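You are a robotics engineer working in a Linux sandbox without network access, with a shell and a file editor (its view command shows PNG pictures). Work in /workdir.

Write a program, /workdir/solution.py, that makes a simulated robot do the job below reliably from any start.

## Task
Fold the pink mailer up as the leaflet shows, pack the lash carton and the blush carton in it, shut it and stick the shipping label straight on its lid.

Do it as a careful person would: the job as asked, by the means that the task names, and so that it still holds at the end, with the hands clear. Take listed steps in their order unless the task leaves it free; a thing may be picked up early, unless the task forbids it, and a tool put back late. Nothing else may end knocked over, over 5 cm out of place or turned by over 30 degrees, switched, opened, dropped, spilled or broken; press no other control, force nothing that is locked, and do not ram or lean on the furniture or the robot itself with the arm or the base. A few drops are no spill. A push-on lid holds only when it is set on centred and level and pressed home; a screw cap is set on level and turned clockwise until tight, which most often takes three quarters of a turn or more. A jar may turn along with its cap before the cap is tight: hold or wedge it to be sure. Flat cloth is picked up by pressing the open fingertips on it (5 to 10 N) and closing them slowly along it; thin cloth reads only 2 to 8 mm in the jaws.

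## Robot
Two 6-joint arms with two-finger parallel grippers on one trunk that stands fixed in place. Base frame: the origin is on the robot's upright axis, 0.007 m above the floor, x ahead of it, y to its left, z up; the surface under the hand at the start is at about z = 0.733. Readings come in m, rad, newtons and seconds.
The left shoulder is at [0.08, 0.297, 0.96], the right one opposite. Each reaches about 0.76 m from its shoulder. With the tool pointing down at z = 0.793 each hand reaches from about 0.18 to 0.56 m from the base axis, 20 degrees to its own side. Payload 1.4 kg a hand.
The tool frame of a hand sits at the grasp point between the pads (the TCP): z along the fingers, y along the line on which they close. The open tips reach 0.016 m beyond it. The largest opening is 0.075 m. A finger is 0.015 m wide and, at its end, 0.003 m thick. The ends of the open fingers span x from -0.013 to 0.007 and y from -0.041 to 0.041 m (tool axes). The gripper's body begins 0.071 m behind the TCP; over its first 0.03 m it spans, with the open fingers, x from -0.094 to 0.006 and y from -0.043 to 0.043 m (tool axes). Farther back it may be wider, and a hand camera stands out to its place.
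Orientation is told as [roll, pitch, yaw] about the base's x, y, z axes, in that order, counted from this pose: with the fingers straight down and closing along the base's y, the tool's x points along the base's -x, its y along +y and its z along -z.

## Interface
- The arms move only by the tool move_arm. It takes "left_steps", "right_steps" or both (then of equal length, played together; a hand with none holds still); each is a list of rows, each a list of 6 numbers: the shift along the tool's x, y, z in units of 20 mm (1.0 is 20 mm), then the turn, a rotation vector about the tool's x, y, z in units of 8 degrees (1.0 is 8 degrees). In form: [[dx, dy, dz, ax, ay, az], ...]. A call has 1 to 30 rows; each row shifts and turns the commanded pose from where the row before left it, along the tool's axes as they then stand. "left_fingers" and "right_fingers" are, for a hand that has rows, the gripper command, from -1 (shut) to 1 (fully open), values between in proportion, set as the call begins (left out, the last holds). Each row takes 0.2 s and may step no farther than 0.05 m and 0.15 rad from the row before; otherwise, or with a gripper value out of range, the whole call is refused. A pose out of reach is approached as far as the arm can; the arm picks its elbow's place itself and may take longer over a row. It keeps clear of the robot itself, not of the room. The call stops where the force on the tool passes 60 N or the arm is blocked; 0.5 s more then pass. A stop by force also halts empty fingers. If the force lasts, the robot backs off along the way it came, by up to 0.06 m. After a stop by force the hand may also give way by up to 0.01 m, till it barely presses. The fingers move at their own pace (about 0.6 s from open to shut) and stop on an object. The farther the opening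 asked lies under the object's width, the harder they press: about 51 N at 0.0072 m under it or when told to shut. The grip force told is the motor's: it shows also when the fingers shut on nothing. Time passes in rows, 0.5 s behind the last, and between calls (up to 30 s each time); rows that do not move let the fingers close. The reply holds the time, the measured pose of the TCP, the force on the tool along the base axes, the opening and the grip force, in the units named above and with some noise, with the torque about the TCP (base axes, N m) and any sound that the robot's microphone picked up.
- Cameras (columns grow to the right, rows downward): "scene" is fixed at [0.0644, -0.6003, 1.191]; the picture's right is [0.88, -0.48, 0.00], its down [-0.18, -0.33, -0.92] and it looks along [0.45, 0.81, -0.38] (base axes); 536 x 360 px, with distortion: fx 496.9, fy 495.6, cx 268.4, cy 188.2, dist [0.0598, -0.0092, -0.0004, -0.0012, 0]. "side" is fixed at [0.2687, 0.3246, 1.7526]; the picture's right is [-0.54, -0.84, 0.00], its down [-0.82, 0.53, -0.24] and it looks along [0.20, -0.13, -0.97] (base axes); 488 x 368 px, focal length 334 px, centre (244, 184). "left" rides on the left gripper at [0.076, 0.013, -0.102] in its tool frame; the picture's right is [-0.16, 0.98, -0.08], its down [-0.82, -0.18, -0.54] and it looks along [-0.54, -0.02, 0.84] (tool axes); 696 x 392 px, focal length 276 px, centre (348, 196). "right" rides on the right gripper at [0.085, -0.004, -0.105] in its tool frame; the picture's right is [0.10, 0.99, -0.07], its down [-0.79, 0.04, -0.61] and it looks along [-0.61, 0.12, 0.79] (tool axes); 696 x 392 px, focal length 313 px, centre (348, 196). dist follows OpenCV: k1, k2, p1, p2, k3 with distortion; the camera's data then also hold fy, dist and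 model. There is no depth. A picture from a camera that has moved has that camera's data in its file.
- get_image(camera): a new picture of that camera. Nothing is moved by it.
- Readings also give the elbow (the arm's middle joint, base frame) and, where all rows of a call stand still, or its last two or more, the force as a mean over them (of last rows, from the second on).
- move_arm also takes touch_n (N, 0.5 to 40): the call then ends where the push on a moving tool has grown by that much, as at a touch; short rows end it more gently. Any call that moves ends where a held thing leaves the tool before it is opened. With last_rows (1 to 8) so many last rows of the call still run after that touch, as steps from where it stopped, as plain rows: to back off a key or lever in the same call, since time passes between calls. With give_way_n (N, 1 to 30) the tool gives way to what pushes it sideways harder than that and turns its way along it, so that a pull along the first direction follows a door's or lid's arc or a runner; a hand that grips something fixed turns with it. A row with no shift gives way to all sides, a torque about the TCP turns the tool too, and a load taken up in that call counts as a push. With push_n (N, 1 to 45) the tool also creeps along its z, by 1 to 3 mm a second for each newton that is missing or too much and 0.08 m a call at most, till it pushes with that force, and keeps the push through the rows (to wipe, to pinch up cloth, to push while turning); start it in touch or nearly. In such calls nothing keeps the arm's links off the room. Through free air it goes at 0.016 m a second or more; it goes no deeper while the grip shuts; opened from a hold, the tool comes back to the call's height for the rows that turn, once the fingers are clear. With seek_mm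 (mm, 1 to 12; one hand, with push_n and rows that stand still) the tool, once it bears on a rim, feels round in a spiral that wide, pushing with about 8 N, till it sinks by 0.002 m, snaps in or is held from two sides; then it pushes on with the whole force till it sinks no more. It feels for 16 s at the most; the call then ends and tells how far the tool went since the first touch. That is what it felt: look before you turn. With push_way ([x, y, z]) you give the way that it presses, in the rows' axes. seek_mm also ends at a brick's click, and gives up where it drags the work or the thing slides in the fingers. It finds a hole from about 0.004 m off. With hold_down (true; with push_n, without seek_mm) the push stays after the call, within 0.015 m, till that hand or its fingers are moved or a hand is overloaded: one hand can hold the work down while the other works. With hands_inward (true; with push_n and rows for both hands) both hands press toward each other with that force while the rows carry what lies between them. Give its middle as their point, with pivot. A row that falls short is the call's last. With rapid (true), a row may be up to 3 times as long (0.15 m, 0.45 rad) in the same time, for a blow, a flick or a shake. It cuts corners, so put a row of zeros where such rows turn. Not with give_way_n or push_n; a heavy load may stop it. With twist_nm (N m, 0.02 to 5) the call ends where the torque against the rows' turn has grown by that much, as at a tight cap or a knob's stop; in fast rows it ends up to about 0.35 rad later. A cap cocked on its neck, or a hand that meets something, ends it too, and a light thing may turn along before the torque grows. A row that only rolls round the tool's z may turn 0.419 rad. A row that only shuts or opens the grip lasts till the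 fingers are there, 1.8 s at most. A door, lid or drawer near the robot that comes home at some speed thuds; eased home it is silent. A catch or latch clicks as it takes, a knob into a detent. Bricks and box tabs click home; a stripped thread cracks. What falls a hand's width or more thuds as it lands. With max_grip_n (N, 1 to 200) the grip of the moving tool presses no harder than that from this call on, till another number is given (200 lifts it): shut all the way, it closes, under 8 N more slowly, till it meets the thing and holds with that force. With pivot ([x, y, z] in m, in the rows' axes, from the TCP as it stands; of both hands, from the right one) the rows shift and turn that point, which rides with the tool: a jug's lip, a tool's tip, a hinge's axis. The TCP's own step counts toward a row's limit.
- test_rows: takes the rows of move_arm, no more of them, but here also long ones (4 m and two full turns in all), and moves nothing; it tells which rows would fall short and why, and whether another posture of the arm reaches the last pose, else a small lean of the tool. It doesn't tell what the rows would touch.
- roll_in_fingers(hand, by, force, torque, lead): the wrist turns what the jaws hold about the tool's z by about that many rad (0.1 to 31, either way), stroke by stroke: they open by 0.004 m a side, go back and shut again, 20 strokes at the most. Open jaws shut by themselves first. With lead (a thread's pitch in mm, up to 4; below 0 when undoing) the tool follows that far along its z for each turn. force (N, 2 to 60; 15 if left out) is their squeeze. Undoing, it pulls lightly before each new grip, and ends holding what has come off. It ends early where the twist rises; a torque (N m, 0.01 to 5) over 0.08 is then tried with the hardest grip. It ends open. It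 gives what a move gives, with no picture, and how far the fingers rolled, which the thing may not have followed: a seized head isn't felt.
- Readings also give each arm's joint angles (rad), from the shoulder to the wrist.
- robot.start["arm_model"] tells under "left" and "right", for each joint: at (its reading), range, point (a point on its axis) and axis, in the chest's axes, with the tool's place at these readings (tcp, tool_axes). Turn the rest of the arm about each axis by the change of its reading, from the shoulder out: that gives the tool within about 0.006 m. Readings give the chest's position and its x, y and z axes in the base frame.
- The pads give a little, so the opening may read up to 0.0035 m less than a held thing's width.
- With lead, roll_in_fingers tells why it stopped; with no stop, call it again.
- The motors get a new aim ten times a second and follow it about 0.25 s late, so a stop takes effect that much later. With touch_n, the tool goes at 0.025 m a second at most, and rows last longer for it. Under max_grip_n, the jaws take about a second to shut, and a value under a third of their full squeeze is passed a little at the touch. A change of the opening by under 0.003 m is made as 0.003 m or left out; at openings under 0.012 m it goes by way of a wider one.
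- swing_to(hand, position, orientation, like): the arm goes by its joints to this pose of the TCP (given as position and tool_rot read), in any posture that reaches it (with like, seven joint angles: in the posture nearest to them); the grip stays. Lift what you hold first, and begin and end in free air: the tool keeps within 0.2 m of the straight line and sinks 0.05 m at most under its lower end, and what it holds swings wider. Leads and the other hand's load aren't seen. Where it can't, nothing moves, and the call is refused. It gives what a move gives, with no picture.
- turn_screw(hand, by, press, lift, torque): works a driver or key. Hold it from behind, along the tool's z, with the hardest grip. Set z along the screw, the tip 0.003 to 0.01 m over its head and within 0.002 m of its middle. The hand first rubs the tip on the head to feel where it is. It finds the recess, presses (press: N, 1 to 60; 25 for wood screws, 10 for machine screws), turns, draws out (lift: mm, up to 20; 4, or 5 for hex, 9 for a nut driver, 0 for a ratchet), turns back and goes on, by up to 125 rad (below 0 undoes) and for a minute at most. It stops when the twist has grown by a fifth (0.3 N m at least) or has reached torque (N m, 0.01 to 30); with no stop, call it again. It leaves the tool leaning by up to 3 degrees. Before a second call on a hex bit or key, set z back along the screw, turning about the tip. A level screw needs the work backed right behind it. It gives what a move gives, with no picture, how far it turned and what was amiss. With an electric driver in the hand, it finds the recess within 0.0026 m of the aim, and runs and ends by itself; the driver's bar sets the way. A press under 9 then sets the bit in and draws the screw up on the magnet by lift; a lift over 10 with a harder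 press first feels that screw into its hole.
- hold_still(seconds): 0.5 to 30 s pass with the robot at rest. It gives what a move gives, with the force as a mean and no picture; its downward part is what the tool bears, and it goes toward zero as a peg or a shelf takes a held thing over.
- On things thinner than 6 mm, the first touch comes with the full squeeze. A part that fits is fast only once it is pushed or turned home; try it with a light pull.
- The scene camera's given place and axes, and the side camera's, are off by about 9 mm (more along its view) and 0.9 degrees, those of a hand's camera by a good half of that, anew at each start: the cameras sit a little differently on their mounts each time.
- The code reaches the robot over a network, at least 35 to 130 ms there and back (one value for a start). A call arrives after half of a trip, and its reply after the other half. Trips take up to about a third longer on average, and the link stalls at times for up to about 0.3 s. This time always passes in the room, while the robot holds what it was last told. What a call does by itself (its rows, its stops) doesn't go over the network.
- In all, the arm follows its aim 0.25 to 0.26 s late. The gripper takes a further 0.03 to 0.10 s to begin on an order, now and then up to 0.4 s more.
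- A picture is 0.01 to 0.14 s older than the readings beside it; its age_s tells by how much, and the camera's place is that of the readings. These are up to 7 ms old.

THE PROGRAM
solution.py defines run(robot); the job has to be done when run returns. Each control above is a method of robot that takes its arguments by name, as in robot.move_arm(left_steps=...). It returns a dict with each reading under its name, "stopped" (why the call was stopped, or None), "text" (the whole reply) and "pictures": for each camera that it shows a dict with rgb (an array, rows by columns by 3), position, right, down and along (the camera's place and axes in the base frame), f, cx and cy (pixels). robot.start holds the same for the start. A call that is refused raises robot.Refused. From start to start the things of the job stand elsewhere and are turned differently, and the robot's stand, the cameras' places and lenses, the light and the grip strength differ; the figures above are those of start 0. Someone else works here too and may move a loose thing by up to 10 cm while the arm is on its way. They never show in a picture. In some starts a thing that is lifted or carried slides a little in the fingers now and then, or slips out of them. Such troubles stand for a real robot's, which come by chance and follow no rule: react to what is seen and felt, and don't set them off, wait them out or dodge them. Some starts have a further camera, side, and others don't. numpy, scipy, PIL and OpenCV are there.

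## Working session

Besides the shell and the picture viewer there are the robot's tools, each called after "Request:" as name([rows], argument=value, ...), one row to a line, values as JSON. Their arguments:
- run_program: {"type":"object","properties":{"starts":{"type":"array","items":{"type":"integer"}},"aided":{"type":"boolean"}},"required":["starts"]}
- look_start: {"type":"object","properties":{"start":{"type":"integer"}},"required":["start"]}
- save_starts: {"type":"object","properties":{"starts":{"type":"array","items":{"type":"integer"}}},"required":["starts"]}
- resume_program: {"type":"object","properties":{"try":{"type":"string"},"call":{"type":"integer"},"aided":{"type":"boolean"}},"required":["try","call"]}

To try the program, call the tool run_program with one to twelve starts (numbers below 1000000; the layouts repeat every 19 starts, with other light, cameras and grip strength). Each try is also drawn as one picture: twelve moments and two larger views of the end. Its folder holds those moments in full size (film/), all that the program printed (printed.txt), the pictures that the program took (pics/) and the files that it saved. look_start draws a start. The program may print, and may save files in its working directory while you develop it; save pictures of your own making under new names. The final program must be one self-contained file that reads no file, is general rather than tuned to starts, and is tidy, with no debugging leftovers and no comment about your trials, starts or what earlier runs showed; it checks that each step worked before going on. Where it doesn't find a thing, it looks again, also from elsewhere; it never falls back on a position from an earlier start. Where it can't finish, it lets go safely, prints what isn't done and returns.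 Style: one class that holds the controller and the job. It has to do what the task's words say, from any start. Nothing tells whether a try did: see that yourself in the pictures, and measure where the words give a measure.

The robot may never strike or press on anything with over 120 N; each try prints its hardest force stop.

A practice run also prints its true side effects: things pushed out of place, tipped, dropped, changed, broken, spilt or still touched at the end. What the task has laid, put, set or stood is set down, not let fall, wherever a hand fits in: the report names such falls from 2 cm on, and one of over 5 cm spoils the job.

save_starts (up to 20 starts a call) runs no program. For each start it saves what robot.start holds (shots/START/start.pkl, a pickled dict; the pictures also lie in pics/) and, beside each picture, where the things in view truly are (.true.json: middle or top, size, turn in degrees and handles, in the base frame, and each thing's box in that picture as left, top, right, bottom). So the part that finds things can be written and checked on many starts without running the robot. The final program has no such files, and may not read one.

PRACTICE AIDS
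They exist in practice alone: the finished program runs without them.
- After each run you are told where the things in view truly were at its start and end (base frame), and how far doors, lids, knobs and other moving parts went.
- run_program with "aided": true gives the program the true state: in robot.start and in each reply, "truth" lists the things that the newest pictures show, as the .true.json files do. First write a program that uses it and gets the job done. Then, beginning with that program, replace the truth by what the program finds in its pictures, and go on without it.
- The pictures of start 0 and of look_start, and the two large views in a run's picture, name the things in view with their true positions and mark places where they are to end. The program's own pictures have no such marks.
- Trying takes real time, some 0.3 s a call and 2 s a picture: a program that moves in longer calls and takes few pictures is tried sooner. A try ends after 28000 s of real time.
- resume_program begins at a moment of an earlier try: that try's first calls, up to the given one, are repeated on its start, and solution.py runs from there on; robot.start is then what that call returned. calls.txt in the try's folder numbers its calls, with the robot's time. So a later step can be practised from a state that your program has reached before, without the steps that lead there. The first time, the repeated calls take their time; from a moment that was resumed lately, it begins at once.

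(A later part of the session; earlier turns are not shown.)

```bash
cd /workdir && cat rep.py opt.py; cat src/c_calib.py
```

```text
"""my own rough physics model of arms + blank.  python3 rep.py [state-to-load] [key=value ...]"""
import sys,pickle,numpy as np,mujoco,cv2,importlib.util,traceback,json,glob,time,os
from scipy.spatial import ConvexHull
sp=importlib.util.spec_from_file_location('S',os.environ.get('SOL','/workdir/solution.py')); S=importlib.util.module_from_spec(sp); sp.loader.exec_module(S)
D=S.DEG; v=lambda a:' '.join('%.6g'%x for x in np.ravel(a))
def prism(c,z0,z1): c=np.array(c,float); return np.r_[np.c_[c,np.full(len(c),z0)],np.c_[c,np.full(len(c),z1)]]
def box(x0,x1,y0,y1,z0,z1): return prism([(x0,y0),(x1,y0),(x1,y1),(x0,y1)],z0,z1)
def rod(a,b,r,r2=None):
    a,b=np.array(a,float),np.array(b,float); R=S.aimed(b-a,(.3,.5,.8)); t=np.arange(8)*np.pi/4; c=np.c_[np.cos(t),np.sin(t)]@R[:,:2].T
    return np.r_[a+r*c,b+(r2 or r)*c]
SEC=[(16,-6,2),(-1,-14,5),(-21,-34,10.5),(-38,-58,18),(-56,-60,26)]
def finger(s): return [np.array([(x,s*y,z) for z,xb,t in SEC[i:i+2] for x in(xb,6.5) for y in(1,t)]) for i in range(4)]+[box(-95,-58,s*.5,s*12,-56,-42),np.array([(x,s*y,z) for z,xb,t in((15.5,-5.5,1.6),(-21,-20,7)) for x in(xb,6) for y in(0,t)])]
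ARM={6:[('slider',box(-94,6,-43,43,-80,-57)),('wrist',rod((-44,0,-80),(-44,0,-195),31)),('cam',box(76,108,-16,16,-131,-99)),('stalk',rod((-14,0,-108),(78,0,-113),6))],
     3:[('j5',rod((25,0,-74),(95,0,-74),33)),('j4',rod((0,-35,0),(0,35,0),31))],2:[('fore',rod((0,0,40),(225,0,60),42,33))],1:[('upper',rod((0,0,0),(0,0,264),35))]}
def parts(name):
    c=S.PANELS[name][3]
    if name=='floor':
        P=[box(-89,89,-56.5,56.5,0,2.7)]
        for s in(-1,1): P+=[box(s*94,s*98.2,-56.5,56.5,0,2.7)]
        return P
    P=[prism(c,0,2.7)]
    if 'inner' in name: s=np.sign(c[0][0]); P+=[box(s*229,s*231.5,y*19,y*39,0,2.7) for y in(-1,1)]
    return P
def layout(n):
    T={}
    for f in glob.glob(f'/workdir/shots/{n}/pics/*.true.json'):
        d=json.load(open(f))
        for t in (d if isinstance(d,list) else d['things']): T[t['name']]=t
    l=T['shipping label']; y=(l['yaw']+90)*D
    T['label feeder']=dict(centre=np.array(l['centre'])+[.04*np.cos(y),.04*np.sin(y),-.0375],size=[.12,.118,.075],yaw=l['yaw'])
    return T
def draw(polys,eye,at,size=(520,400),f=700):
    """polys: (vertices, colour, simplices)"""
    R=S.aimed(np.array(at,float)-eye,np.cross(np.array(at,float)-eye,(1e-3,0,1))); W,H=size; im=np.full((H,W,3),225,np.uint8); Z=np.zeros((H,W),np.float32); I=np.zeros((H,W),np.int16)
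    for k,(V,col) in enumerate(polys):
        L=(V-eye)@R; hull=ConvexHull(L)
        if L[:,2].min()<20: continue
        P=L[:,:2]/L[:,2:]*f+[W/2,H/2]
        for tri,e in zip(hull.simplices,hull.equations):
            if e[3]<=1e-6: continue
            p=P[tri]; x0,y0=np.maximum(p.min(0).astype(int)-1,0); x1,y1=np.minimum(p.max(0).astype(int)+2,[W,H])
            if x1<=x0 or y1<=y0: continue
            m=np.zeros((y1-y0,x1-x0),np.uint8); cv2.fillConvexPoly(m,np.int32((p-[x0,y0])*16),1,shift=4)
            yy,xx=np.ogrid[y0:y1,x0:x1]; z=np.minimum(-(e[0]*(xx-W/2)/f+e[1]*(yy-H/2)/f+e[2])/e[3],1/L[tri,2].min()); m=(m>0)&(z>Z[y0:y1,x0:x1])
            Z[y0:y1,x0:x1][m]=z[m]; I[y0:y1,x0:x1][m]=k+1; im[y0:y1,x0:x1][m]=np.array(col)*(.65+.35*(e[:3]@[-.4,-.6,-.69]))
    e=(I!=np.roll(I,1,0))|(I!=np.roll(I,1,1)); im[e]=im[e]*.55
    return im
def colour(n): return (200,130,90) if n.startswith('L.') else (90,170,110) if n.startswith('R.') else (120,120,120) if 'feeder' in n else (40,140,250) if 'carton' in n else (120,200,250) if 'ear' in n or 'wing' in n else (190,160,250)
VIEWS=dict(f=(0,-650,420),l=(-700,-60,260),r=(700,-60,260),b=(60,750,300),t=(0,-30,850),bl=(-450,450,450),fl=(-420,-480,400),F=(0,-750,60),L=(-750,0,60),R=(750,0,60),B=(0,750,60))
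def views(polys,B,which,zoom=1,at=(0,20,60)): return np.hstack([draw(polys,S.carry(B,VIEWS[w]),S.carry(B,at),(440,360),750*zoom) for w in which.split()])
class Rep:
    class Refused(Exception): pass
    def __init__(s,n=9,mu=.9,muf=.5,jf=1.5,mut=.32,muc=.45,crease=1.,seed=0,err=0.,x=None,y=None,yaw=None,**k):
        T=s.T=layout(int(n)); m=T['pink mailer']; s.z=z=m['foot_top_z'][0]; meshes=[]; s.verts=[]; s.rng=np.random.default_rng(int(seed))
        if x is not None: m['centre']=[x/1e3,y/1e3,0]; m['yaw']=yaw
        if k.get('clear'):
            for i,nm in enumerate(('lash carton','blush carton','label feeder')): T[nm]['centre']=[1.2,i*.3,T[nm]['centre'][2]]
        def g(name,V,cls,extra=''):
            meshes.append(f'<mesh name="m{len(meshes)}" vertex="{v(np.array(V)/1e3)}"/>'); s.verts.append((f'{name}#{len(meshes)}',np.array(V,float)))
            if name[1]=='.': extra='contype="2" conaffinity="5"' if name[0]=='L' else 'contype="4" conaffinity="3"'
            return f'<geom name="{name}#{len(meshes)}" type="mesh" mesh="m{len(meshes)-1}" class="{cls}" {extra}/>'
        def panel(name,origin):
            par,way,cr,c=S.PANELS[name]; h=np.array([way[0]*cr,way[1]*cr,1.35]) if par else np.zeros(3)
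            head=f'<body name="{name}" pos="{v((h-origin)/1e3)}"><joint name="{name}" axis="{way[1]} {-way[0]} 0" range="-0.6 2.443" damping="0.004" armature="2e-5" frictionloss="0.004" solreflimit="0.004 1"/>' if par else f'<body name="floor" pos="{v(m["centre"][:2])} {z}" euler="0 0 {m["yaw"]*D}"><freejoint/>'
            return head+''.join(g(name,P-h,'card') for P in parts(name))+''.join(panel(k,h) for k in S.PANELS if S.PANELS[k][0]==name)+'</body>'
        W=panel('floor',0); act=''; eq=''
        for h,sg in S.SIDE.items():
            H=h[0].upper()+'.'; p=np.array([60,300*sg,960.])
            for i in range(6):
                W+=f'<body pos="{v(p/1e3)}" gravcomp="1"><inertial pos="{v(S.LINKS[i]/2e3)}" mass="{[.2,1.4,1,.45,.4,.7][i]}" diaginertia=".001 .001 .001"/><joint name="{h}{i}" axis="{v(np.eye(3)[S.AXES[i]])}" armature="{[.03,.002][i>2]}" damping="{[6,6,5,1.5,.7,.5][i]}" frictionloss="{jf*[.35,.35,.35,.08,.04,.04][i]}"/>'+''.join(g(H+a,V,'arm') for a,V in ARM.get(i,[])); p=S.LINKS[i]
                act+=f'<position joint="{h}{i}" kp="{S.STIFFNESS[i]/1e3/(1+S.GIVE[i])}"/>'
            W+=f'<body name="{h}" pos="{v(p/1e3)}" xyaxes="-1 0 0 0 1 0">'+''.join(g(H+a,V,'arm') for a,V in ARM[6])
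            for q in(-1,1):
                W+=f'<body name="{h}f{q}" gravcomp="1"><inertial pos="0 0 -.03" mass=".07" diaginertia="3e-5 3e-5 3e-5"/><joint name="{h}f{q}" type="slide" axis="0 {q} 0" range="0 .0375" damping="300" armature="1" solreflimit="0.004 1"/>'+''.join(g(H+['tip','fing','fin','fin','fin','pad'][i],V,['arm','pad'][i==5]) for i,V in enumerate(finger(q)))+'</body>'
                act+=f'<position joint="{h}f{q}" kp="14000" forcerange="-51 51"/>'
            eq+=f'<equality><joint joint1="{h}f1" joint2="{h}f-1" solref="0.004 1"/></equality><contact><exclude body1="{h}f1" body2="{h}f-1"/></contact>'
            W+='</body>'*7
        for nm in('lash carton','blush carton','label feeder'):
            t=T[nm]; a=np.array(t['size'])*500
            W+=f'<body name="{nm}" pos="{v(t["centre"])}" euler="0 0 {t["yaw"]*D}">'+('<freejoint/>' if 'carton' in nm else '')+g(nm,box(-a[0],a[0],-a[1],a[1],-a[2],a[2]),'card','density="400"')+'</body>'
        X=f'''<mujoco><compiler angle="radian"/><option timestep="0.002" integrator="implicitfast" cone="elliptic" impratio="10" iterations="60" tolerance="1e-9"/><default><geom solref="0.004 1" solimp="0.98 0.998 0.0005"/>
        <default class="card"><geom density="170" friction="{muc}"/></default><default class="arm"><geom mass="0" friction="{muf}" priority="2"/></default><default class="pad"><geom mass="0" friction="{mu}" priority="2"/></default></default>
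        <asset>{"".join(meshes)}</asset><worldbody><geom name="table#" type="plane" size="2 2 1" pos="0 0 {z}" friction="{mut}" priority="1"/>{W}</worldbody><actuator>{act}</actuator>{eq}</mujoco>'''
        s.m=m=mujoco.MjModel.from_xml_string(X); s.d=d=mujoco.MjData(m); s.names=[k for k in S.PANELS if k!='floor']
        s.j=np.array([m.joint(k).id for k in s.names]); s.q=m.jnt_qposadr[s.j]; s.peak=np.full(len(s.j),13*D); s.relax=np.zeros(len(s.j)); s.rest=np.zeros(len(s.j))
        s.My=crease*np.array([{'front':190,'back':190,'lid':174,'tuck':164,'ear':58,'outer':114,'top':107,'inner':107,'wing':100}[k.split()[-1]] for k in s.names])*.00172
        s.aim={h:S.pose((300,200*sg,z*1e3+200),S.DOWN) for h,sg in S.SIDE.items()}; s.grip={h:75. for h in S.SIDE}; s.cmd={}
        s.qa={h:m.joint(h+'0').qposadr[0] for h in S.SIDE}; s.touch={}; s.film=[]
        for i,h in enumerate(S.SIDE):
            s.cmd[h]=S.arm_joints(h,s.aim[h])[0]; d.qpos[s.qa[h]:][:8]=d.ctrl[8*i:8*i+8]=np.r_[s.cmd[h],.0375,.0375]
        s.gn=[m.geom(i).name.split('#')[0] for i in range(m.ngeom)]; s.play(.2); s.start=s.reply(); s.start['time']=0
        s.start['pictures']=pickle.load(open(f'/workdir/shots/{int(n)}/start.pkl','rb'))['pictures']
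    KEYS=('peak','relax','rest','aim','grip','cmd')
    def state(s): return pickle.dumps((s.d.qpos,s.d.ctrl,s.d.time,s.m.actuator_forcerange,[getattr(s,k) for k in s.KEYS]))
    def load(s,b):
        s.d.qpos[:],s.d.ctrl[:],s.d.time,s.m.actuator_forcerange[:],r=pickle.loads(b); s.__dict__.update(zip(s.KEYS,r)); s.play(.02)
    def play(s,t,to=None):
        m,d=s.m,s.d; n=int(round(t/.02)); a=dict(s.cmd); f=np.zeros(6)
        for k in range(n):
            for i,h in enumerate(S.SIDE):
                if to and h in to: s.cmd[h]=a[h]+(to[h]-a[h])*(k+1)/n
                d.ctrl[8*i:8*i+6]+=(s.cmd[h]-d.ctrl[8*i:8*i+6])*.2; d.ctrl[8*i+6:8*i+8]+=np.clip((s.grip[h] if s.grip[h]>.01 else -5)/2e3-d.ctrl[8*i+6],-.00125,.00125)
            q=d.qpos[s.q]; s.peak=np.maximum(s.peak,q); s.relax+=(q>s.peak-.1)*(q>1)*(1-s.relax)*.02/4
            s.rest=(s.peak-13*D)*(.54+.1*s.relax); m.qpos_spring[s.q]=s.rest; m.jnt_stiffness[s.j]=s.My*(1-.25*(1-np.exp(-(s.peak-13*D)/.5)))/(s.peak-(s.peak-13*D)*.54)
            mujoco.mj_step(m,d,10)
            if k%5==4:
                for i in range(d.ncon):
                    a1,b1=sorted(s.gn[x] for x in d.contact.geom[i])
                    if a1[1]=='.': mujoco.mj_contactForce(m,d,i,f); key=a1+'>'+b1; s.touch[key]=max(s.touch.get(key,0),f[0])
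    def frame(s,name): b=s.d.body(name); return S.pose(b.xpos*1e3,b.xmat.reshape(3,3))
    def reply(s,text=''):
        d=s.d; r=dict(stopped=None,text=text,time=round(d.time,1),pictures={})
        for i,h in enumerate(S.SIDE):
            q=d.qpos[s.qa[h]:][:8].copy(); q[:6]+=(d.ctrl[8*i:8*i+6]-q[:6])*S.GIVE/(1+S.GIVE); F=S.arm_frames(h,q[:6]); r[h+'_position']=F[6][:3,3]/1e3; r[h+'_tool_rot']=S.Rotation.from_matrix(F[6][:3,:3]@S.DOWN).as_euler('xyz')
            J=np.c_[S.joint_torques(F,F[6][:3,3],np.eye(3))/1e3,[f[:3,a] for f,a in zip(F,S.AXES)]]; w=-np.linalg.lstsq(J,d.actuator_force[8*i:8*i+6],rcond=1e-2)[0]
            r[h+'_wrist_force']=w[:3]; r[h+'_torque']=w[3:]; r[h+'_gripper_width']=max(0,q[6]+q[7]); r[h+'_finger_force']=-d.actuator_force[8*i+6]
        def thing(n,F,p=(0,0,0)): return dict(name=n,centre=S.carry(F,p)/1e3,yaw=S.yaw_of(F)/D,tilt=round(np.arccos(min(1,F[2,2]))/D),size=s.T[n]['size'])
        r['truth']=[thing('pink mailer',s.frame('floor'),(0,0,1.35))]+[thing(n,s.frame(n)) for n in('lash carton','blush carton','label feeder')]+[s.T['shipping label']]+[dict(name=S.TRUE_NAME[k],now=a/D) for k,a in zip(s.names,d.qpos[s.q])]
        return r
    def move_arm(s,max_grip_n=None,**k):
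        hs=[h for h in S.SIDE if h+'_steps' in k]
        for h in hs:
            if h+'_fingers' in k: s.grip[h]=(k[h+'_fingers']+1)*37.5
            if max_grip_n: i=8*(h=='right')+6; s.m.actuator_forcerange[i:i+2,0]=-min(25,max_grip_n); s.m.dof_damping[s.m.jnt_dofadr[s.m.actuator_trnid[i:i+2,0]]]=min(300,20*max_grip_n)
        for rows in zip(*[k[h+'_steps'] for h in hs]):
            for h,row in zip(hs,rows): s.aim[h]=s.aim[h]@S.nudge(np.array(row)*([20]*3+[8*D]*3))
            to={h:S.arm_joints(h,s.aim[h])[0] for h in hs}
            for h in hs:
                if S.body_gap(S.arm_frames(h,to[h]))<0: s.touch[h+' GUARD']=99
            g=S.ball_gap(*[S.arm_balls(S.arm_frames(h,to.get(h,s.cmd[h]))) for h in S.SIDE])
            if g<12: s.touch['GHOST']=max(s.touch.get('GHOST',0),12-g)
            s.play(.2,to)
        s.play(.5); return s.reply()
    def hold_still(s,seconds): s.play(seconds); return s.reply()
    def get_image(s,camera): return dict(text="",truth=s.reply()["truth"],pictures={camera:s.start['pictures'][camera]})
    def snap(s,which='bl',zoom=1,at=(0,20,60),tag=''):
        P=[(S.carry(s.frame(int(s.m.geom(n).bodyid[0])),V),colour(n)) for n,V in s.verts if 'upper' not in n]; F=s.frame('floor')
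        for w in which.split():
            im=views(P,S.level_pose(*F[:3,3],S.yaw_of(F)),w,zoom,at); cv2.putText(im,f'{s.d.time:.0f}s {w} {tag}',(4,16),0,.5,(0,0,0)); s.film.append(im)
def sheet(F,name,cols=3):
    F=F+[F[0]*0]*(-len(F)%cols if len(F)>cols else 0); cv2.imwrite(name,np.vstack([np.hstack(F[i:i+cols]) for i in range(0,len(F),cols)]))
def trial(tag=None,**o):
    rep=Rep(**o); R=S.Rec(rep); j=S.MailerJob(R); R.job=j; R.rep=rep; R.opt=o
    if tag: b,d=pickle.load(open(f'/workdir/st/{tag}.pkl','rb')); rep.load(b); j.__dict__.update(d); R.upd(rep.reply())
    else: j.box=S.true_box(R.T); j.table=j.box[2,3]; j.gauge=np.eye(4); tag='cal'
    if o.get('err'):
        for h in S.SIDE: j.errors[h][9:12]=rep.rng.normal(0,o['err'],3)
    try: S.experiment(j,tag)
    except Exception: print(' <'.join(f'{f.name}:{f.lineno}' for f in traceback.extract_tb(sys.exc_info()[2])[:0:-1]),repr(sys.exc_info()[1]))
    return rep,j
if __name__=='__main__':
    o={a.split('=')[0]:float(a.split('=')[1]) for a in sys.argv[1:] if '=' in a}; t=time.time()
    rep,j=trial(*[a for a in sys.argv[1:] if '=' not in a],**o); print('took %.0f s'%(time.time()-t))
    if rep.film: sheet(rep.film,'/workdir/v/rep.png')
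"""clearance-based design of hand orientations (dev only)"""
import os; os.environ['SOL']='/workdir/lib.py'
from lib import *
import rep
from scipy.spatial import cKDTree,ConvexHull
def cloud(V,step=9):
    P=[]
    for t in ConvexHull(V).simplices:
        a,b,c=V[t]; n=int(max(np.linalg.norm(b-a),np.linalg.norm(c-a),np.linalg.norm(c-b))/step)+1
        P+=[a+(b-a)*i/n+(c-a)*k/n for i in range(n+1) for k in range(n+1-i)]
    P=np.r_[V,P]; return P[np.unique((P/step*1.2).round(),axis=0,return_index=True)[1]]
PARTS=[(f,n,cloud(V,9 if f==6 else 16)) for f in (6,3,2) for n,V in rep.ARM[f]]
FING={s:np.concatenate([cloud(V,7) for V in rep.finger(s)[:5]]) for s in(-1,1)}
NAMES=np.array(sum([[n]*len(P) for f,n,P in PARTS],[])+['finger']*(len(FING[1])+len(FING[-1])))
TIPS=np.r_[np.zeros(sum(len(p[2]) for p in PARTS),bool),FING[-1][:,2]>-4,FING[1][:,2]>-4]
def points(h,tool,w=0):
    q,m=arm_joints(h,tool); F=arm_frames(h,q)
    return np.concatenate([carry(F[f],P) for f,n,P in PARTS]+[carry(F[6],FING[s]+[0,s*w/2,0]) for s in(-1,1)]),F,m
def J(B):
    j=MailerJob.__new__(MailerJob); j.box=B; j.table=B[2,3]; return j
def BX(x,y,d): return level_pose(x,y,740,(d-90)*DEG)
def pgap(P,frame,half):
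    b=np.abs(carry(invert(frame),P))-half; d=np.linalg.norm(np.maximum(b,0),axis=1)+np.minimum(b.max(1),0); i=d.argmin(); return d[i],i
RECT={n:(np.min(c[3],0),np.max(c[3],0)) for n,c in PANELS.items()}
def margins(B,spots,angles,touch=None,widths=None,blocks=()):
    """dict name -> margin (mm-ish).  touch: hand -> panels that the whole finger may touch"""
    M={}; P={}; G={}; fr=folded(angles)
    for h,(tip,push) in spots.items():
        w=(widths or {}).get(h,0); P[h],F,m=points(h,tip@pose(-TIP),w); H=h[0]; M[H+' reach']=m/DEG*2
        q=arm_joints(h,F[6])[0]; Jm=joint_torques(F,tip[:3,3],np.eye(3)); g=q+Jm@push*(1+GIVE)/STIFFNESS
        G[h],FG,mg=points(h,arm_frames(h,g)[6],w); M[H+' greach']=min((g-LOW).min(),(HIGH-g).min(),mg)/DEG*2+6; M[H+' body']=min(body_gap(F),body_gap(FG))*.6
        if push.any(): M[H+' stiff']=np.linalg.eigvalsh(Jm.T@(Jm/STIFFNESS[:,None]))[0]*25
        Q,N=P[h][~TIPS],NAMES[~TIPS]; i=Q[:,2].argmin(); M[f'{H} {N[i]}>table']=Q[i,2]-B[2,3]+(8 if N[i]=='finger' else 0)
        low=Q[:,2]<B[2,3]+260; Q,N=Q[low],N[low]
        for n,(lo,hi) in RECT.items():
            if abs(fr[n][2,2]-1)<1e-6 and abs(fr[n][2,3])<1: continue
            k=N!='finger' if n in (touch or {}).get(h,()) else slice(None)
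            d,i=pgap(Q[k],B@fr[n]@pose((*(lo+hi)/2,1.35)),np.array((*(hi-lo)/2,1.35))); M[f'{H} {N[k][i]}>{n}']=d
        for name,f,half in blocks: d,i=pgap(Q,f,half); M[f'{H} {N[i]}>{name}']=d
    if len(P)==2:
        for tag,X in(('arms',P),('ghost',G)):
            d,k=cKDTree(X['right']).query(X['left'],distance_upper_bound=45); i=d.argmin()
            if np.isfinite(d[i]): M[f'{tag} {NAMES[i]}>{NAMES[k[i]]}']=d[i]-3-.15*(d<7).sum()
    return M
def worst(scenes):
    W={}
    for i,s in enumerate(scenes):
        for k,v in margins(*s).items():
            if v<W.get(k,(99,))[0]: W[k]=(v,i)
    return sorted(W.items(),key=lambda kv:kv[1])
def show(scenes,n=6): print('  '+', '.join(f'{k} {v:.0f}@{i}' for k,(v,i) in worst(scenes)[:n]))
def optimise(make,x0,sd,iters=12,pop=24,seed=0,pen=None,soft=4):
    rng=np.random.default_rng(seed); x=np.array(x0,float); sd=np.array(sd,float)
    def score(x): v=np.array([v for _,(v,_) in worst(make(x))]); return -soft*np.log(np.exp(-v/soft).sum())-(pen(x) if pen else 0)
    best=(score(x),x)
    for it in range(iters):
        X=x+sd*rng.normal(size=(pop,len(x))); S=np.array([score(p) for p in X]); X,S=np.r_[X,[best[1]]],np.r_[S,best[0]]; o=np.argsort(-S)[:max(3,pop//5)]
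        best=(S[o[0]],X[o[0]]); sd=.65*sd+.35*np.sqrt(((X[o]-x)**2).mean(0)); x=X[o].mean(0)
    print(best[1].round().astype(int).tolist(),round(best[0])); show(make(best[1])); return best[1]
    # ---------------------------------------------------------------- finding the blank, calibrating on it

    def top_view(self, view, image, height, scale=5):
        """An image laid out on a level plane: rows run along base x from 0, columns along y from -800."""
        x, y = np.mgrid[0:1000:scale, -800:800:scale]
        pixels, depth = project(view, np.stack([x, y, np.full(x.shape, height)], -1))
        return sample(image, pixels), in_view(view, pixels, depth)

    def spot_blank(self, view):
        """The pose at which the flat blank's shape best fits a view, and the contrast of that fit."""
        pink, seen = self.top_view(view, log_pink(view["rgb"]), self.table)
        seen &= self.top_view(view, view["rgb"].max(2), self.table)[0] > 90
        if not seen.any():
            return np.eye(4), 0.0
        pink = (np.clip(pink - np.percentile(pink[seen], 30), 0, 0.4) - 0.17) * seen
        best = (-np.inf, None, None)
        for yaw in np.arange(0, 360, 4) * DEG:
            inside = np.zeros((141, 141), np.uint8)
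            corners = OUTLINE @ turn(2, yaw)[:2, :2].T / 5 + 70
            cv2.fillPoly(inside, [np.int32(corners[:, ::-1] * 16)], 1, shift=4)
            shape = 1.5 * inside - 0.5 * cv2.dilate(inside, np.ones((9, 9), np.uint8))
            score = cv2.filter2D(np.float32(pink), -1, np.float32(shape), borderType=cv2.BORDER_CONSTANT)
            if score.max() > best[0]:
                best = (score.max(), np.unravel_index(score.argmax(), score.shape), yaw)
        score, (row, col), yaw = best
        return level_pose(5 * row, 5 * col - 800, self.table, yaw), score / inside.sum()

    def trace_blank(self, view, blank, reaches=(30, 18, 10, 6, 4, 3)):
        """Follows the flat blank's outline in a view.

        Gives the camera's pose in the blank's frame, with a matrix that weighs small changes of it, or None.
        """
        points, ways = along_edges(np.c_[OUTLINE, np.full(len(OUTLINE), CARD)], 4)
        start, shift = invert(blank) @ view["eye"], np.zeros(6)
        scale = np.array([1, 1, 1, 0.004, 0.004, 0.004])
        pink, lit = log_pink(view["rgb"]), view["rgb"].max(2) > 80
        for reach in reaches:
            eye = start @ nudge(shift * scale)
            pixels, depth = project(view, points, eye)
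            normals = unit(project(view, points + ways, eye)[0] - pixels)[:, ::-1] * [-1, 1]
            offset, height = strongest_step(pink, lit, pixels, normals, reach)
            found = in_view(view, pixels, depth) & (height > 0.12)
            if found.sum() < 90:
                return None
            targets, across = (pixels + offset[:, None] * normals)[found], normals[found]

            def misfit(x):
                moved = project(view, points[found], start @ nudge(x * scale))[0]
                return np.r_[((moved - targets) * across).sum(1) / max(0.5, reach / 6), x / 30]

            fit = least_squares(misfit, shift, loss="cauchy", max_nfev=15)
            shift = fit.x
            if reach == 6:
                bench = np.median(sample(view["rgb"], (targets + 5 * across)[None])[0], 0)
                pink = cv2.GaussianBlur(np.float32(view["rgb"] @ ([1, -2, 1] / bench)), (0, 0), 0.7)
        if (np.abs(fit.fun) < 1.5).sum() < max(90, 0.65 * found.sum()):
            return None
        spread = np.linalg.inv(fit.jac.T @ fit.jac) * 9 + np.eye(6) * 0.5
        return start @ nudge(shift * scale), np.linalg.cholesky(np.linalg.inv(spread)).T / scale

    def finger_ends(self, hand, views):
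        """The open fingers' ends: their places in the tool's frame and their pixels in the hand's camera."""
        light = np.max([view["rgb"].mean(2) for view in views], 0).astype(np.float32)
        ends, pixels = [], []
        for side in (-1, 1):
            end = np.array([6.3, side * (self.opening(hand) / 2 + 1.4), 15.5])
            guess, root = project(views[0], [end, end - [6, 0, 20]], self.mount[hand])[0]
            ahead = unit(guess - root)
            u, v = np.mgrid[-45:30:0.25, -35:35:0.25]
            patch = guess + u[..., None] * ahead + v[..., None] * ahead[::-1] * [-1, 1]
            values = sample(light, patch)
            labels, count = ndimage.label(values < (np.percentile(values, 1) + np.median(values)) / 2)
            if count:
                finger = labels == 1 + np.argmax(np.bincount(labels.ravel())[1:])
                far = u[finger].max()
                ends.append(end)
                pixels.append(guess + far * ahead + v[finger & (u > far - 2)].mean() * ahead[::-1] * [-1, 1])
        return np.array(ends), np.array(pixels)

    def solve_arms(self, sights, fingers):
        """Fits both arms' errors, the hand cameras' mounts and the blank's pose to the traced views."""
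        prior = np.r_[np.array([0.6, 0.8, 0.8, 2, 1, 3, 0.2, 0.5, 0.5]) * DEG, 2, 2, 2, 4, 4, 4, [0.5 * DEG] * 3]
        usual = np.r_[np.zeros(6), np.array([0.1, 0.7, 0.7]) * DEG, np.zeros(9)]
        start = self.box

        def unpack(x):
            arms = {hand: usual + prior * part for hand, part in zip(SIDE, x[4:].reshape(2, -1))}
            return start @ level_pose(*x[:3], x[3] / 200), arms

        def misfit(x):
            blank, arms = unpack(x)
            out = [x[4:]]
            for hand, values in arms.items():
                mount = self.mount[hand] @ nudge(values[12:])
                for view, (eye, weights) in sights[hand]:
                    gap = invert(blank @ eye) @ true_tool(hand, view["joints"], values[:12]) @ mount
                    out.append(weights @ np.r_[gap[:3, 3], to_rotvec(gap[:3, :3])])
                ends, pixels = fingers[hand]
                out.append((project(view, ends, mount)[0] - pixels).ravel() / 0.5)
            return np.concatenate(out)

        fit = least_squares(misfit, np.zeros(40), max_nfev=6)
        fit = least_squares(misfit, fit.x, loss="soft_l1", f_scale=2, max_nfev=8)
        self.box, arms = unpack(fit.x)
        self.table = self.box[2, 3]
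        for hand, values in arms.items():
            self.errors[hand], self.mount[hand] = values[:12], self.mount[hand] @ nudge(values[12:])
            joints = arm_joints(hand, self.aim[hand])[0] - self.trim[hand]
            self.goal[hand] = (true_tool(hand, joints, self.errors[hand]) @ pose(TIP), np.zeros(3))
        return fit

    def hover(self, hand, x, y, height, roll=0, pitch=0, yaw=0, middle=0.0):
        """A path point over the table, given for the left hand and mirrored about y = middle for the right."""
        side = SIDE[hand]
        return spot(BASE, (x, middle + side * y, self.table + height), hand_rot(side * roll, pitch, side * yaw))

    def calibrate(self):
        """Looks at the flat blank from several poses of each hand and calibrates arms and cameras on it."""
        blank, contrast = self.spot_blank(self.look("scene"))
        middle = np.clip(blank[1, 3], -100, 130) if contrast > 0.1 else 0.0
        views, sights = {hand: [] for hand in SIDE}, {hand: [] for hand in SIDE}
        for sideways in (middle, middle - 80 * np.sign(middle + 0.1)):
            for place in SURVEY:
                self.move(fingers={hand: 75 for hand in SIDE}, speed=220,
                          **{hand: [self.hover(hand, *place, middle=sideways)] for hand in SIDE})
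                for hand in SIDE:
                    view = self.look(hand)
                    views[hand].append(view)
                    blank, contrast = self.spot_blank(view)
                    traced = self.trace_blank(view, blank) if contrast > 0.07 else None
                    if traced:
                        sights[hand].append((view, traced))
            guesses = np.array([view["eye"] @ invert(eye) for hand in SIDE for view, (eye, _) in sights[hand]])
            if len(guesses):
                ends = guesses[:, :3] @ [0, 250, 0, 1]
                typical = guesses[np.linalg.norm(ends[:, None] - ends, axis=2).sum(1).argmin()]
                self.box = level_pose(*typical[:3, 3], yaw_of(typical))
                for hand in SIDE:
                    sights[hand] = [(view, traced) for view, traced in sights[hand] if np.linalg.norm(
                        (self.box @ traced[0] - view["eye"])[:3, 3]) < 60]
            if min(map(len, sights.values())) >= 5:
                break
        else:
            raise RuntimeError("the flat mailer was not found")
        self.fit = self.solve_arms(sights, {hand: self.finger_ends(hand, views[hand]) for hand in SIDE})
        self.sights = [len(s) for s in sights.values()]
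```

View /workdir/runs/046_start9/film.png

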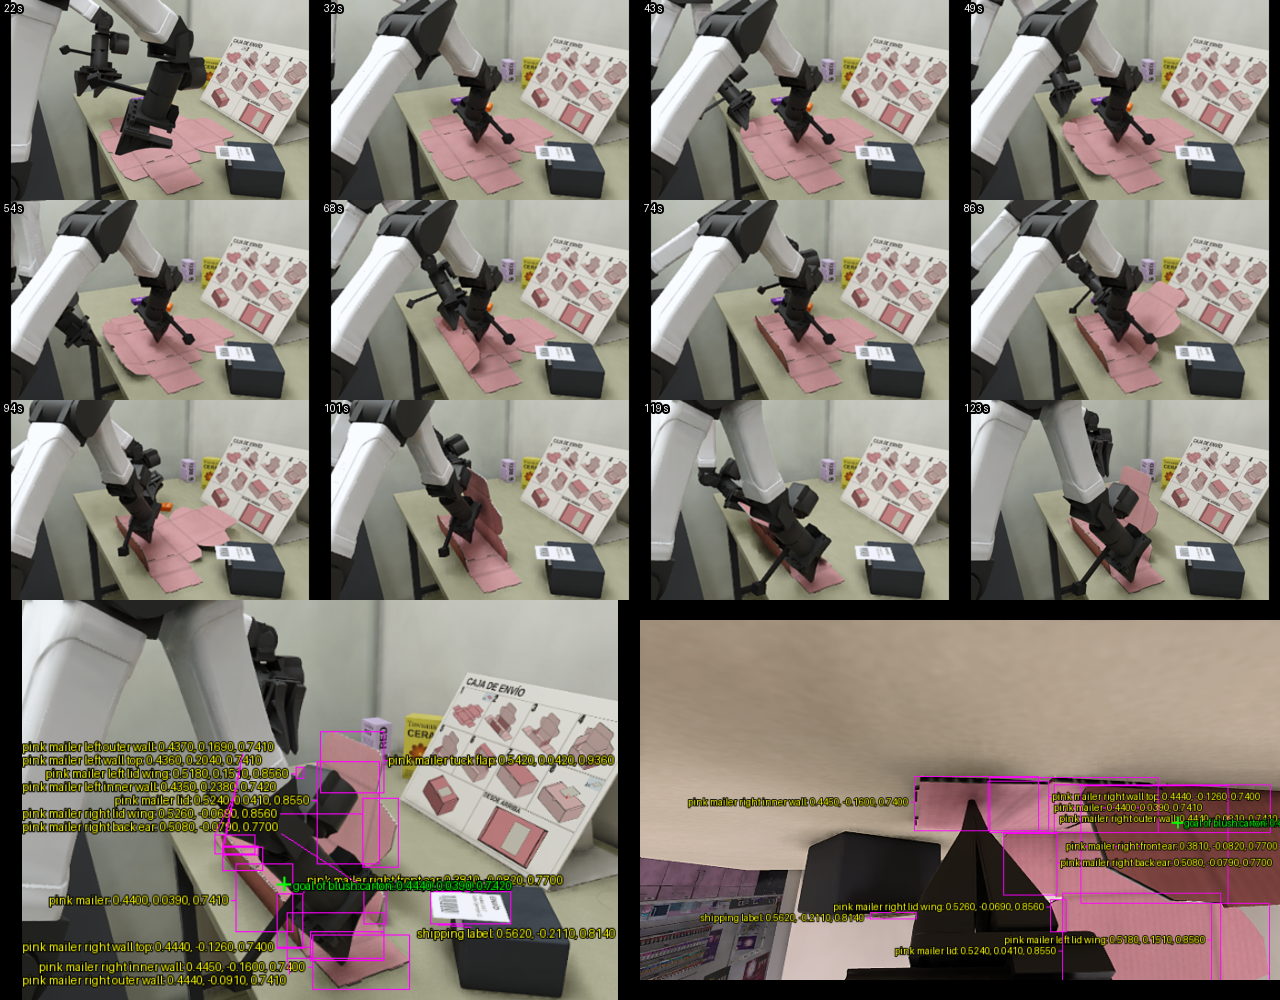

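```bash
cd /workdir && python3 - <<'E'
s=open('src/e_fold.py').read()
i=s.index('    def roll_side')
s=s[:i]+'''    def on_front_wall(self, hand, up=0, press=0):
        """The path point at which a hand has the standing front wall between its jaws."""
        along = slant(15, 90)
        return self.near(hand, np.array([-50, -56.5, 0]) - (36 + up) * along, along, (-1, 0, 0), (0, 0, -press))

    def lift_box(self, hand, height):
        self.move(fingers={hand: 50}, speed=200, **{hand: [self.shifted(hand, (0, 0, 0)), self.shifted(hand, (0, 0, 85)), self.on_front_wall(hand, 50), self.on_front_wall(hand)]})
        self.grip(hand); status(self, "pinch", hand)
        self.move(**{hand: [self.shifted(hand, (0, 0, height))]}); status(self, "lifted", hand)

    def roll_side(self, hand):
        def point(outer, inner, radius, pull, lean, gap):
            frame = folded({"left outer": outer, "left top": inner / 2, "left inner": inner / 2})["left inner"]
            return self.near(hand, carry(frame, (-168 - radius, -12, -3)), slant(lean, 0) + [0, 0.45, 0], push=frame[:3, :3] @ [0, 0, pull], pad=(-gap / 2, 0, 0))
        holder = OTHER[hand]
        self.lift_box(holder, 45)
        self.move(fingers={hand: 0}, **{hand: [point(25, 0, 110, 0, 35, 0), point(4, 0, 80, 0, 40, 0), point(5.5, 0, 38, 0, 40, 0)]}); status(self, "under", hand); snap(self, "f"); self.look("scene")
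        self.move(**{holder: [self.on_front_wall(holder)]})
        self.move(fingers={holder: 30}, **{holder: [self.on_front_wall(holder)] * 2 + [self.on_front_wall(holder, 50)]})
        self.hold_down(holder, -20, -20, slant(28, 55), slant(90, -92), 20, 80); status(self, "hold", holder)
        self.move(**{hand: [point(a, 12, 35, 1.8, 40 - a / 4, 0) for a in (15, 35, 50, 70, 90)]}); status(self, "up", hand); snap(self, "f")
        self.move(fingers={hand: 64}, **{hand: [point(90, 12, 37, 1.8, 18, g) for g in (10, 37, 64)]}); status(self, "open", hand)
        self.move(**{hand: [point(90, a, 42, 4, 18, 64) for a in (30, 55)]}); status(self, 55, hand); snap(self, "f")
        self.move(**{hand: [point(90, a, 42, 4, 12, 64) for a in (80, 105)]}); status(self, 105, hand); snap(self, "f")
        astride = lambda z, gap, press=0: self.near(hand, (-100 + gap / 2, -12, z), (0, 0.45, -1), push=(0, 0, -press))
        for z, gap in ((42, 46), (34, 36), (27, 24), (22, 10)):
            self.move(fingers={hand: gap * (gap > 10)}, **{hand: [astride(z, gap, 3)] * 2}); status(self, gap, hand); snap(self, "f")
        self.move(fingers={hand: 40}, **{hand: [astride(22, 10)] * 2 + [astride(100, 10)]}); status(self, "off", hand)

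'''
open('src/e_fold.py','w').write(s)
E
./m.sh lears n=9
```

```text
[2 120.9] pinch r[ 51 -66 35] F[ 1 -1 1] w1.2 box[ 8 -1 1] 0 bw=71 fw=75 lbe=72 lfe=74 |  R.pad>front:22
[3 121.8] lifted r[ 51 -68 76] F[-1 1 -1] w0.8 box[ 7 -6 36] 1 tilt10 bw=71 fw=65 lbe=72 lfe=74 | R.pad>front:21 R.fing>front:3
[4 125.7] under l[-209 -9  9] F[-3 2 2] w0.0 box[ 8 -7 39] 1 tilt12 bw=70 fw=64 lbe=72 lfe=74 | R.pad>front:21 R.fing>front:6 R.fin>front:20 L.fin>left_inner:0
[8 133.0] hold r[ 19 -23 5] F[-0 -0 22] w0.0 box[22 -5 -0] -1 bw=71 fw=79 lbe=72 lfe=74 | R.pad>front:29 R.fing>front:7 R.fin>front:25 L.fing>left_inner:1 L.tip>left_inner:5 
[9 135.1] up l[-88 -14 109] F[-3 -3 -0] w0.0 box[22 -5 -0] -1 bw=71 fw=79 lbe=72 lfe=74 | 
[10 136.2] open l[-114 -15 99] F[3 3 0] w64.0 box[22 -5 -0] -1 bw=71 fw=79 lbe=72 lfe=74 | 
[11 137.1] 55 l[-91 -23 81] F[-3 -2 1] w64.0 box[22 -5 -0] -1 bw=71 fw=79 lbe=72 lfe=74 | 
[12 138.0] 105 l[-96 -19 44] F[-1 1 2] w64.0 box[22 -5 -0] -1 bw=71 fw=79 lbe=72 lfe=74 | 
[13 139.1] 46 l[-83 -19 34] F[-4 -2 0] w46.0 box[22 -5 -0] -1 bw=71 fw=79 lbe=72 lfe=74 | 
[14 140.0] 36 l[-84 -19 28] F[1 0 2] w36.0 box[22 -5 -0] -1 bw=71 fw=79 lbe=72 lfe=74 | 
[15 140.9] 24 l[-89 -19 21] F[ 2 -0 2] w24.0 box[22 -5 -0] -1 bw=71 fw=79 lbe=72 lfe=74 | 
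[16 141.8] 10 l[-83 -13 22] F[7 2 2] w2.3 box[ 17 -10 -0] -5 bw=72 fw=79 lbe=72 lfe=85 |  L.pad>left_front_ear:28
[17 143.3] off l[-94 -14 97] F[-0 -1 -2] w40.0 box[ 17 -10 -0] -5 bw=71 fw=79 lbe=72 lfe=74 | 
[18 143.3] seen box[ 17 -10 -0] -5 bw=71 fw=79 lbe=72 lfe=74 | 
took 2 s
```

```bash
cd /workdir && sed -i 's/point(4, 0, 80, 0, 40, 0), point(5.5, 0, 38, 0, 40, 0)\]/point(4, 0, 80, 0, 40, 0), point(6, 0, 28, 0, 40, 0)]/' src/e_fold.py && ./build.sh dev/e10.py dev/chain.py
```

```text
(no output)
```

Request:
resume_program(try="046_start9", call=70, aided=true)

```text
start 9: the program crashed; ended at 123 s after 0 calls; force stops 0; side effects: order box right inner is still touched; picture: runs/047_start9/film.png
truly, at the start (base frame, m): pink mailer middle [0.439, 0.037, 0.74], turned -90.0 degrees; lash carton middle [0.579, 0.375, 0.748], turned 176.0 degrees; pink mailer inside top [0.443, 0.037, 0.742], turned -90.0 degrees; blush carton middle [0.628, 0.262, 0.748], turned -131.0 degrees; shipping label middle [0.562, -0.211, 0.814], turned -124.0 degrees; pink mailer right front ear middle [0.353, -0.083, 0.74], turned to -0.0 degrees (shut 90.0, open 0.0); pink mailer right outer wall middle [0.44, -0.093, 0.74], turned to -0.0 degrees (shut 90.0, open 0.0); pink mailer right wall top middle [0.44, -0.128, 0.74], turned to 0.0 degrees (shut 90.0, open 0.0); pink mailer right inner wall middle [0.44, -0.162, 0.74], turned to 0.0 degrees (shut 90.0, open 0.0); pink mailer front wall middle [0.352, 0.037, 0.74], turned to 0.0 degrees (shut 90.0, open 0.0); pink mailer right back ear middle [0.526, -0.083, 0.74], turned to 0.0 degrees (shut 90.0, open 0.0); pink mailer back wall middle [0.528, 0.037, 0.74], turned to -0.0 degrees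 (shut 90.0, open 0.0); pink mailer left front ear middle [0.353, 0.157, 0.74], turned to -0.0 degrees (shut 90.0, open 0.0); label feeder middle [0.596, -0.234, 0.776], turned -124.0 degrees; pink mailer left outer wall middle [0.439, 0.167, 0.74], turned to -0.0 degrees (shut 90.0, open 0.0); pink mailer right lid wing middle [0.614, -0.073, 0.74], turned to 0.0 degrees (shut 90.0, open 0.0)
truly, at the end (base frame, m): pink mailer middle [0.44, 0.039, 0.741], turned -88.0 degrees; pink mailer inside top [0.444, 0.039, 0.742], turned -88.0 degrees; shipping label middle [0.562, -0.211, 0.814], turned -124.0 degrees; pink mailer right inner wall middle [0.445, -0.16, 0.74], turned to 0.4 degrees (shut 90.0, open 0.0); pink mailer right wall top middle [0.444, -0.126, 0.74], turned to -0.4 degrees (shut 90.0, open 0.0); pink mailer right outer wall middle [0.444, -0.091, 0.741], turned to 0.0 degrees (shut 90.0, open 0.0); pink mailer right front ear middle [0.381, -0.082, 0.77], turned to -0.9 degrees (shut 90.0, open 0.0); pink mailer left lid wing middle [0.518, 0.151, 0.856], turned to 8.3 degrees (shut 90.0, open 0.0); pink mailer right back ear middle [0.508, -0.079, 0.77], turned to -1.4 degrees (shut 90.0, open 0.0); pink mailer left back ear middle [0.497, 0.16, 0.771], turned to 8.3 degrees (shut 90.0, open 0.0); pink mailer right lid wing middle [0.526, -0.069, 0.856], turned to 1.2 degrees (shut 90.0, open 0.0); pink mailer tuck flap middle [0.542, 0.042, 0.936], turned to 0.0 degrees (shut 90.0, open 0.0); pink mailer lid middle [0.524, 0.041, 0.855], turned to 1.3 degrees (shut 90.0, open 0.0); pink mailer left inner wall middle [0.435, 0.238, 0.742], turned to 1.2 degrees (shut 90.0, open 0.0); pink mailer left wall top middle [0.436, 0.204, 0.741],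 turned to 1.3 degrees (shut 90.0, open 0.0); pink mailer left outer wall middle [0.437, 0.169, 0.741], turned to -0.0 degrees (shut 90.0, open 0.0)
truly, parts that move: pink mailer right front ear turns from 90 (shut) to 0 (open) degrees: -0 at the start, -7 to -0 on the way, -0.9 at the end; pink mailer right outer wall turns from 90 (shut) to 0 (open) degrees: -0 at the start, -0 to 1.8 on the way, 0 at the end; pink mailer right wall top turns from 90 (shut) to 0 (open) degrees: 0 at the start, -0.4 to 0 on the way, -0.4 at the end; pink mailer right inner wall turns from 90 (shut) to 0 (open) degrees: 0 at the start, 0 to 0.4 on the way, 0.4 at the end; pink mailer front wall turns from 90 (shut) to 0 (open) degrees: 0 at the start, 0 to 138.3 on the way, 80.1 at the end; pink mailer right back ear turns from 90 (shut) to 0 (open) degrees: 0 at the start, -1.5 to 1.4 on the way, -1.4 at the end; pink mailer back wall turns from 90 (shut) to 0 (open) degrees: -0 at the start, -0 to 94.7 on the way, 76.1 at the end; pink mailer left front ear turns from 90 (shut) to 0 (open) degrees: -0 at the start, -8.3 to 24.7 on the way, 2.1 at the end
Traceback (most recent call last):
  File "solution.py", line 793, in run
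    j,tag=make_job(robot)
          ~~~~~~~~^^^^^^^
  File "solution.py", line 790, in make_job
    raise Exception('no state '+st['text'])
Exception: no state taken
```

```bash
cd /workdir && ./last.sh
```

```text
## runs/047_start9
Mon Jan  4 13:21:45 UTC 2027cat: runs/047_start9/out.txt: No such file or directory
```

```bash
cd /workdir && python3 - <<'E'
s=open('dev/devlib.py').read()
s=s.replace("""    st=robot.start
    for f in""","""    st=robot.start; late='time' not in st
    if late: st=robot.hold_still(seconds=.5)
    for f in""").replace("abs(r['time']-st['time'])<.25 and","abs(r['time']-st['time'])<.25+3*late and")
open('dev/devlib.py','w').write(s)
E
./build.sh dev/e10.py dev/chain.py
```

```text
(no output)
```

Request:
resume_program(try="046_start9", call=70, aided=true)

```text
start 9: the program crashed; ended at 123 s after 0 calls; force stops 0; side effects: order box right inner is still touched; picture: runs/048_start9/film.png
truly, at the start (base frame, m): pink mailer middle [0.439, 0.037, 0.74], turned -90.0 degrees; lash carton middle [0.579, 0.375, 0.748], turned 176.0 degrees; pink mailer inside top [0.443, 0.037, 0.742], turned -90.0 degrees; blush carton middle [0.628, 0.262, 0.748], turned -131.0 degrees; shipping label middle [0.562, -0.211, 0.814], turned -124.0 degrees; pink mailer right front ear middle [0.353, -0.083, 0.74], turned to -0.0 degrees (shut 90.0, open 0.0); pink mailer right outer wall middle [0.44, -0.093, 0.74], turned to -0.0 degrees (shut 90.0, open 0.0); pink mailer right wall top middle [0.44, -0.128, 0.74], turned to 0.0 degrees (shut 90.0, open 0.0); pink mailer right inner wall middle [0.44, -0.162, 0.74], turned to 0.0 degrees (shut 90.0, open 0.0); pink mailer front wall middle [0.352, 0.037,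 0.74], turned to 0.0 degrees (shut 90.0, open 0.0); pink mailer right back ear middle [0.526, -0.083, 0.74], turned to 0.0 degrees (shut 90.0, open 0.0); pink mailer back wall middle [0.528, 0.037, 0.74], turned to -0.0 degrees (shut 90.0, open 0.0); pink mailer left front ear middle [0.353, 0.157, 0.74], turned to -0.0 degrees (shut 90.0, open 0.0); label feeder middle [0.596, -0.234, 0.776], turned -124.0 degrees; pink mailer left outer wall middle [0.439, 0.167, 0.74], turned to -0.0 degrees (shut 90.0, open 0.0); pink mailer right lid wing middle [0.614, -0.073, 0.74], turned to 0.0 degrees (shut 90.0, open 0.0)
truly, at the end (base frame, m): pink mailer middle [0.44, 0.039, 0.741], turned -88.0 degrees; pink mailer inside top [0.444, 0.039, 0.742], turned -88.0 degrees; shipping label middle [0.562, -0.211, 0.814], turned -124.0 degrees; pink mailer right inner wall middle [0.445, -0.16, 0.74], turned to 0.4 degrees (shut 90.0, open 0.0); pink mailer right wall top middle [0.444, -0.126, 0.74], turned to -0.4 degrees (shut 90.0, open 0.0); pink mailer right outer wall middle [0.444, -0.091, 0.741], turned to 0.0 degrees (shut 90.0, open 0.0); pink mailer right front ear middle [0.381, -0.082, 0.77], turned to -0.9 degrees (shut 90.0, open 0.0); pink mailer left lid wing middle [0.518, 0.151, 0.856], turned to 8.3 degrees (shut 90.0, open 0.0); pink mailer right back ear middle [0.508, -0.079, 0.77], turned to -1.4 degrees (shut 90.0, open 0.0); pink mailer left back ear middle [0.497, 0.16, 0.771], turned to 8.3 degrees (shut 90.0, open 0.0); pink mailer right lid wing middle [0.526, -0.069, 0.856], turned to 1.2 degrees (shut 90.0, open 0.0); pink mailer tuck flap middle [0.542, 0.042, 0.936], turned to 0.0 degrees (shut 90.0, open 0.0); pink mailer lid middle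 [0.524, 0.041, 0.855], turned to 1.3 degrees (shut 90.0, open 0.0); pink mailer left inner wall middle [0.435, 0.238, 0.742], turned to 1.2 degrees (shut 90.0, open 0.0); pink mailer left wall top middle [0.436, 0.204, 0.741], turned to 1.3 degrees (shut 90.0, open 0.0); pink mailer left outer wall middle [0.437, 0.169, 0.741], turned to -0.0 degrees (shut 90.0, open 0.0)
truly, parts that move: pink mailer right front ear turns from 90 (shut) to 0 (open) degrees: -0 at the start, -0.9 to -0 on the way, -0.9 at the end; pink mailer right outer wall turns from 90 (shut) to 0 (open) degrees: -0 at the start, -0 to -0 on the way, 0 at the end; pink mailer right wall top turns from 90 (shut) to 0 (open) degrees: 0 at the start, -0.4 to 0 on the way, -0.4 at the end; pink mailer right inner wall turns from 90 (shut) to 0 (open) degrees: 0 at the start, 0 to 0.4 on the way, 0.4 at the end; pink mailer front wall turns from 90 (shut) to 0 (open) degrees: 0 at the start, 0 to 0 on the way, 0 at the end; pink mailer right back ear turns from 90 (shut) to 0 (open) degrees: 0 at the start, -1.4 to 0 on the way, -1.4 at the end; pink mailer back wall turns from 90 (shut) to 0 (open) degrees: -0 at the start, -0 to -0 on the way, -0 at the end; pink mailer left front ear turns from 90 (shut) to 0 (open) degrees: -0 at the start, -0 to -0 on the way, -0 at the end
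Traceback (most recent call last):
  File "solution.py", line 794, in run
    j,tag=make_job(robot)
          ~~~~~~~~^^^^^^^
  File "solution.py", line 791, in make_job
    raise Exception('no state '+st['text'])
Exception: no state taken
```

```bash
cd /workdir && ./last.sh
```

```text
## runs/048_start9
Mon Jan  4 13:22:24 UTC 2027cat: runs/048_start9/out.txt: No such file or directory
```

```bash
cd /workdir && ls runs/046_start9/; tail -3 runs/046_start9/calls.txt | cut -c1-200; python3 - <<'E'
import pickle,glob
for f in glob.glob('runs/046_start9/state*'):
    n,t,d=pickle.load(open(f,'rb')); print(n,t,d['reading']['time'],d['reading']['left_position'],d['reading']['right_position'])
s=open('dev/devlib.py').read()
s=s.replace("st=robot.start; late='time' not in st","st=robot.start; late=st['text'].startswith('taken')").replace("raise Exception('no state '+st['text'])","raise Exception('no state '+str({k:v for k,v in st.items() if k in ('time','left_position','right_position')}))")
open('dev/devlib.py','w').write(s)
E
./build.sh dev/e10.py dev/chain.py
```

```text
calls.txt
film
film.png
log.pkl
out.txt
pics
printed.txt
solution.py
state_46_front.pkl
state_58_back0.pkl
state_70_back.pkl
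68 121.3 s move_arm
69 123.1 s move_arm
70 123.4 s get_image
46 front 69.7 [0.357, 0.088, 0.8711] [0.4642, 0.0326, 0.7525]
70 back 123.1 [0.5185, 0.2162, 0.9148] [0.404, -0.1545, 0.7544]
58 back0 88.6 [0.5305, 0.2059, 0.7947] [0.4644, 0.0334, 0.7535]
```

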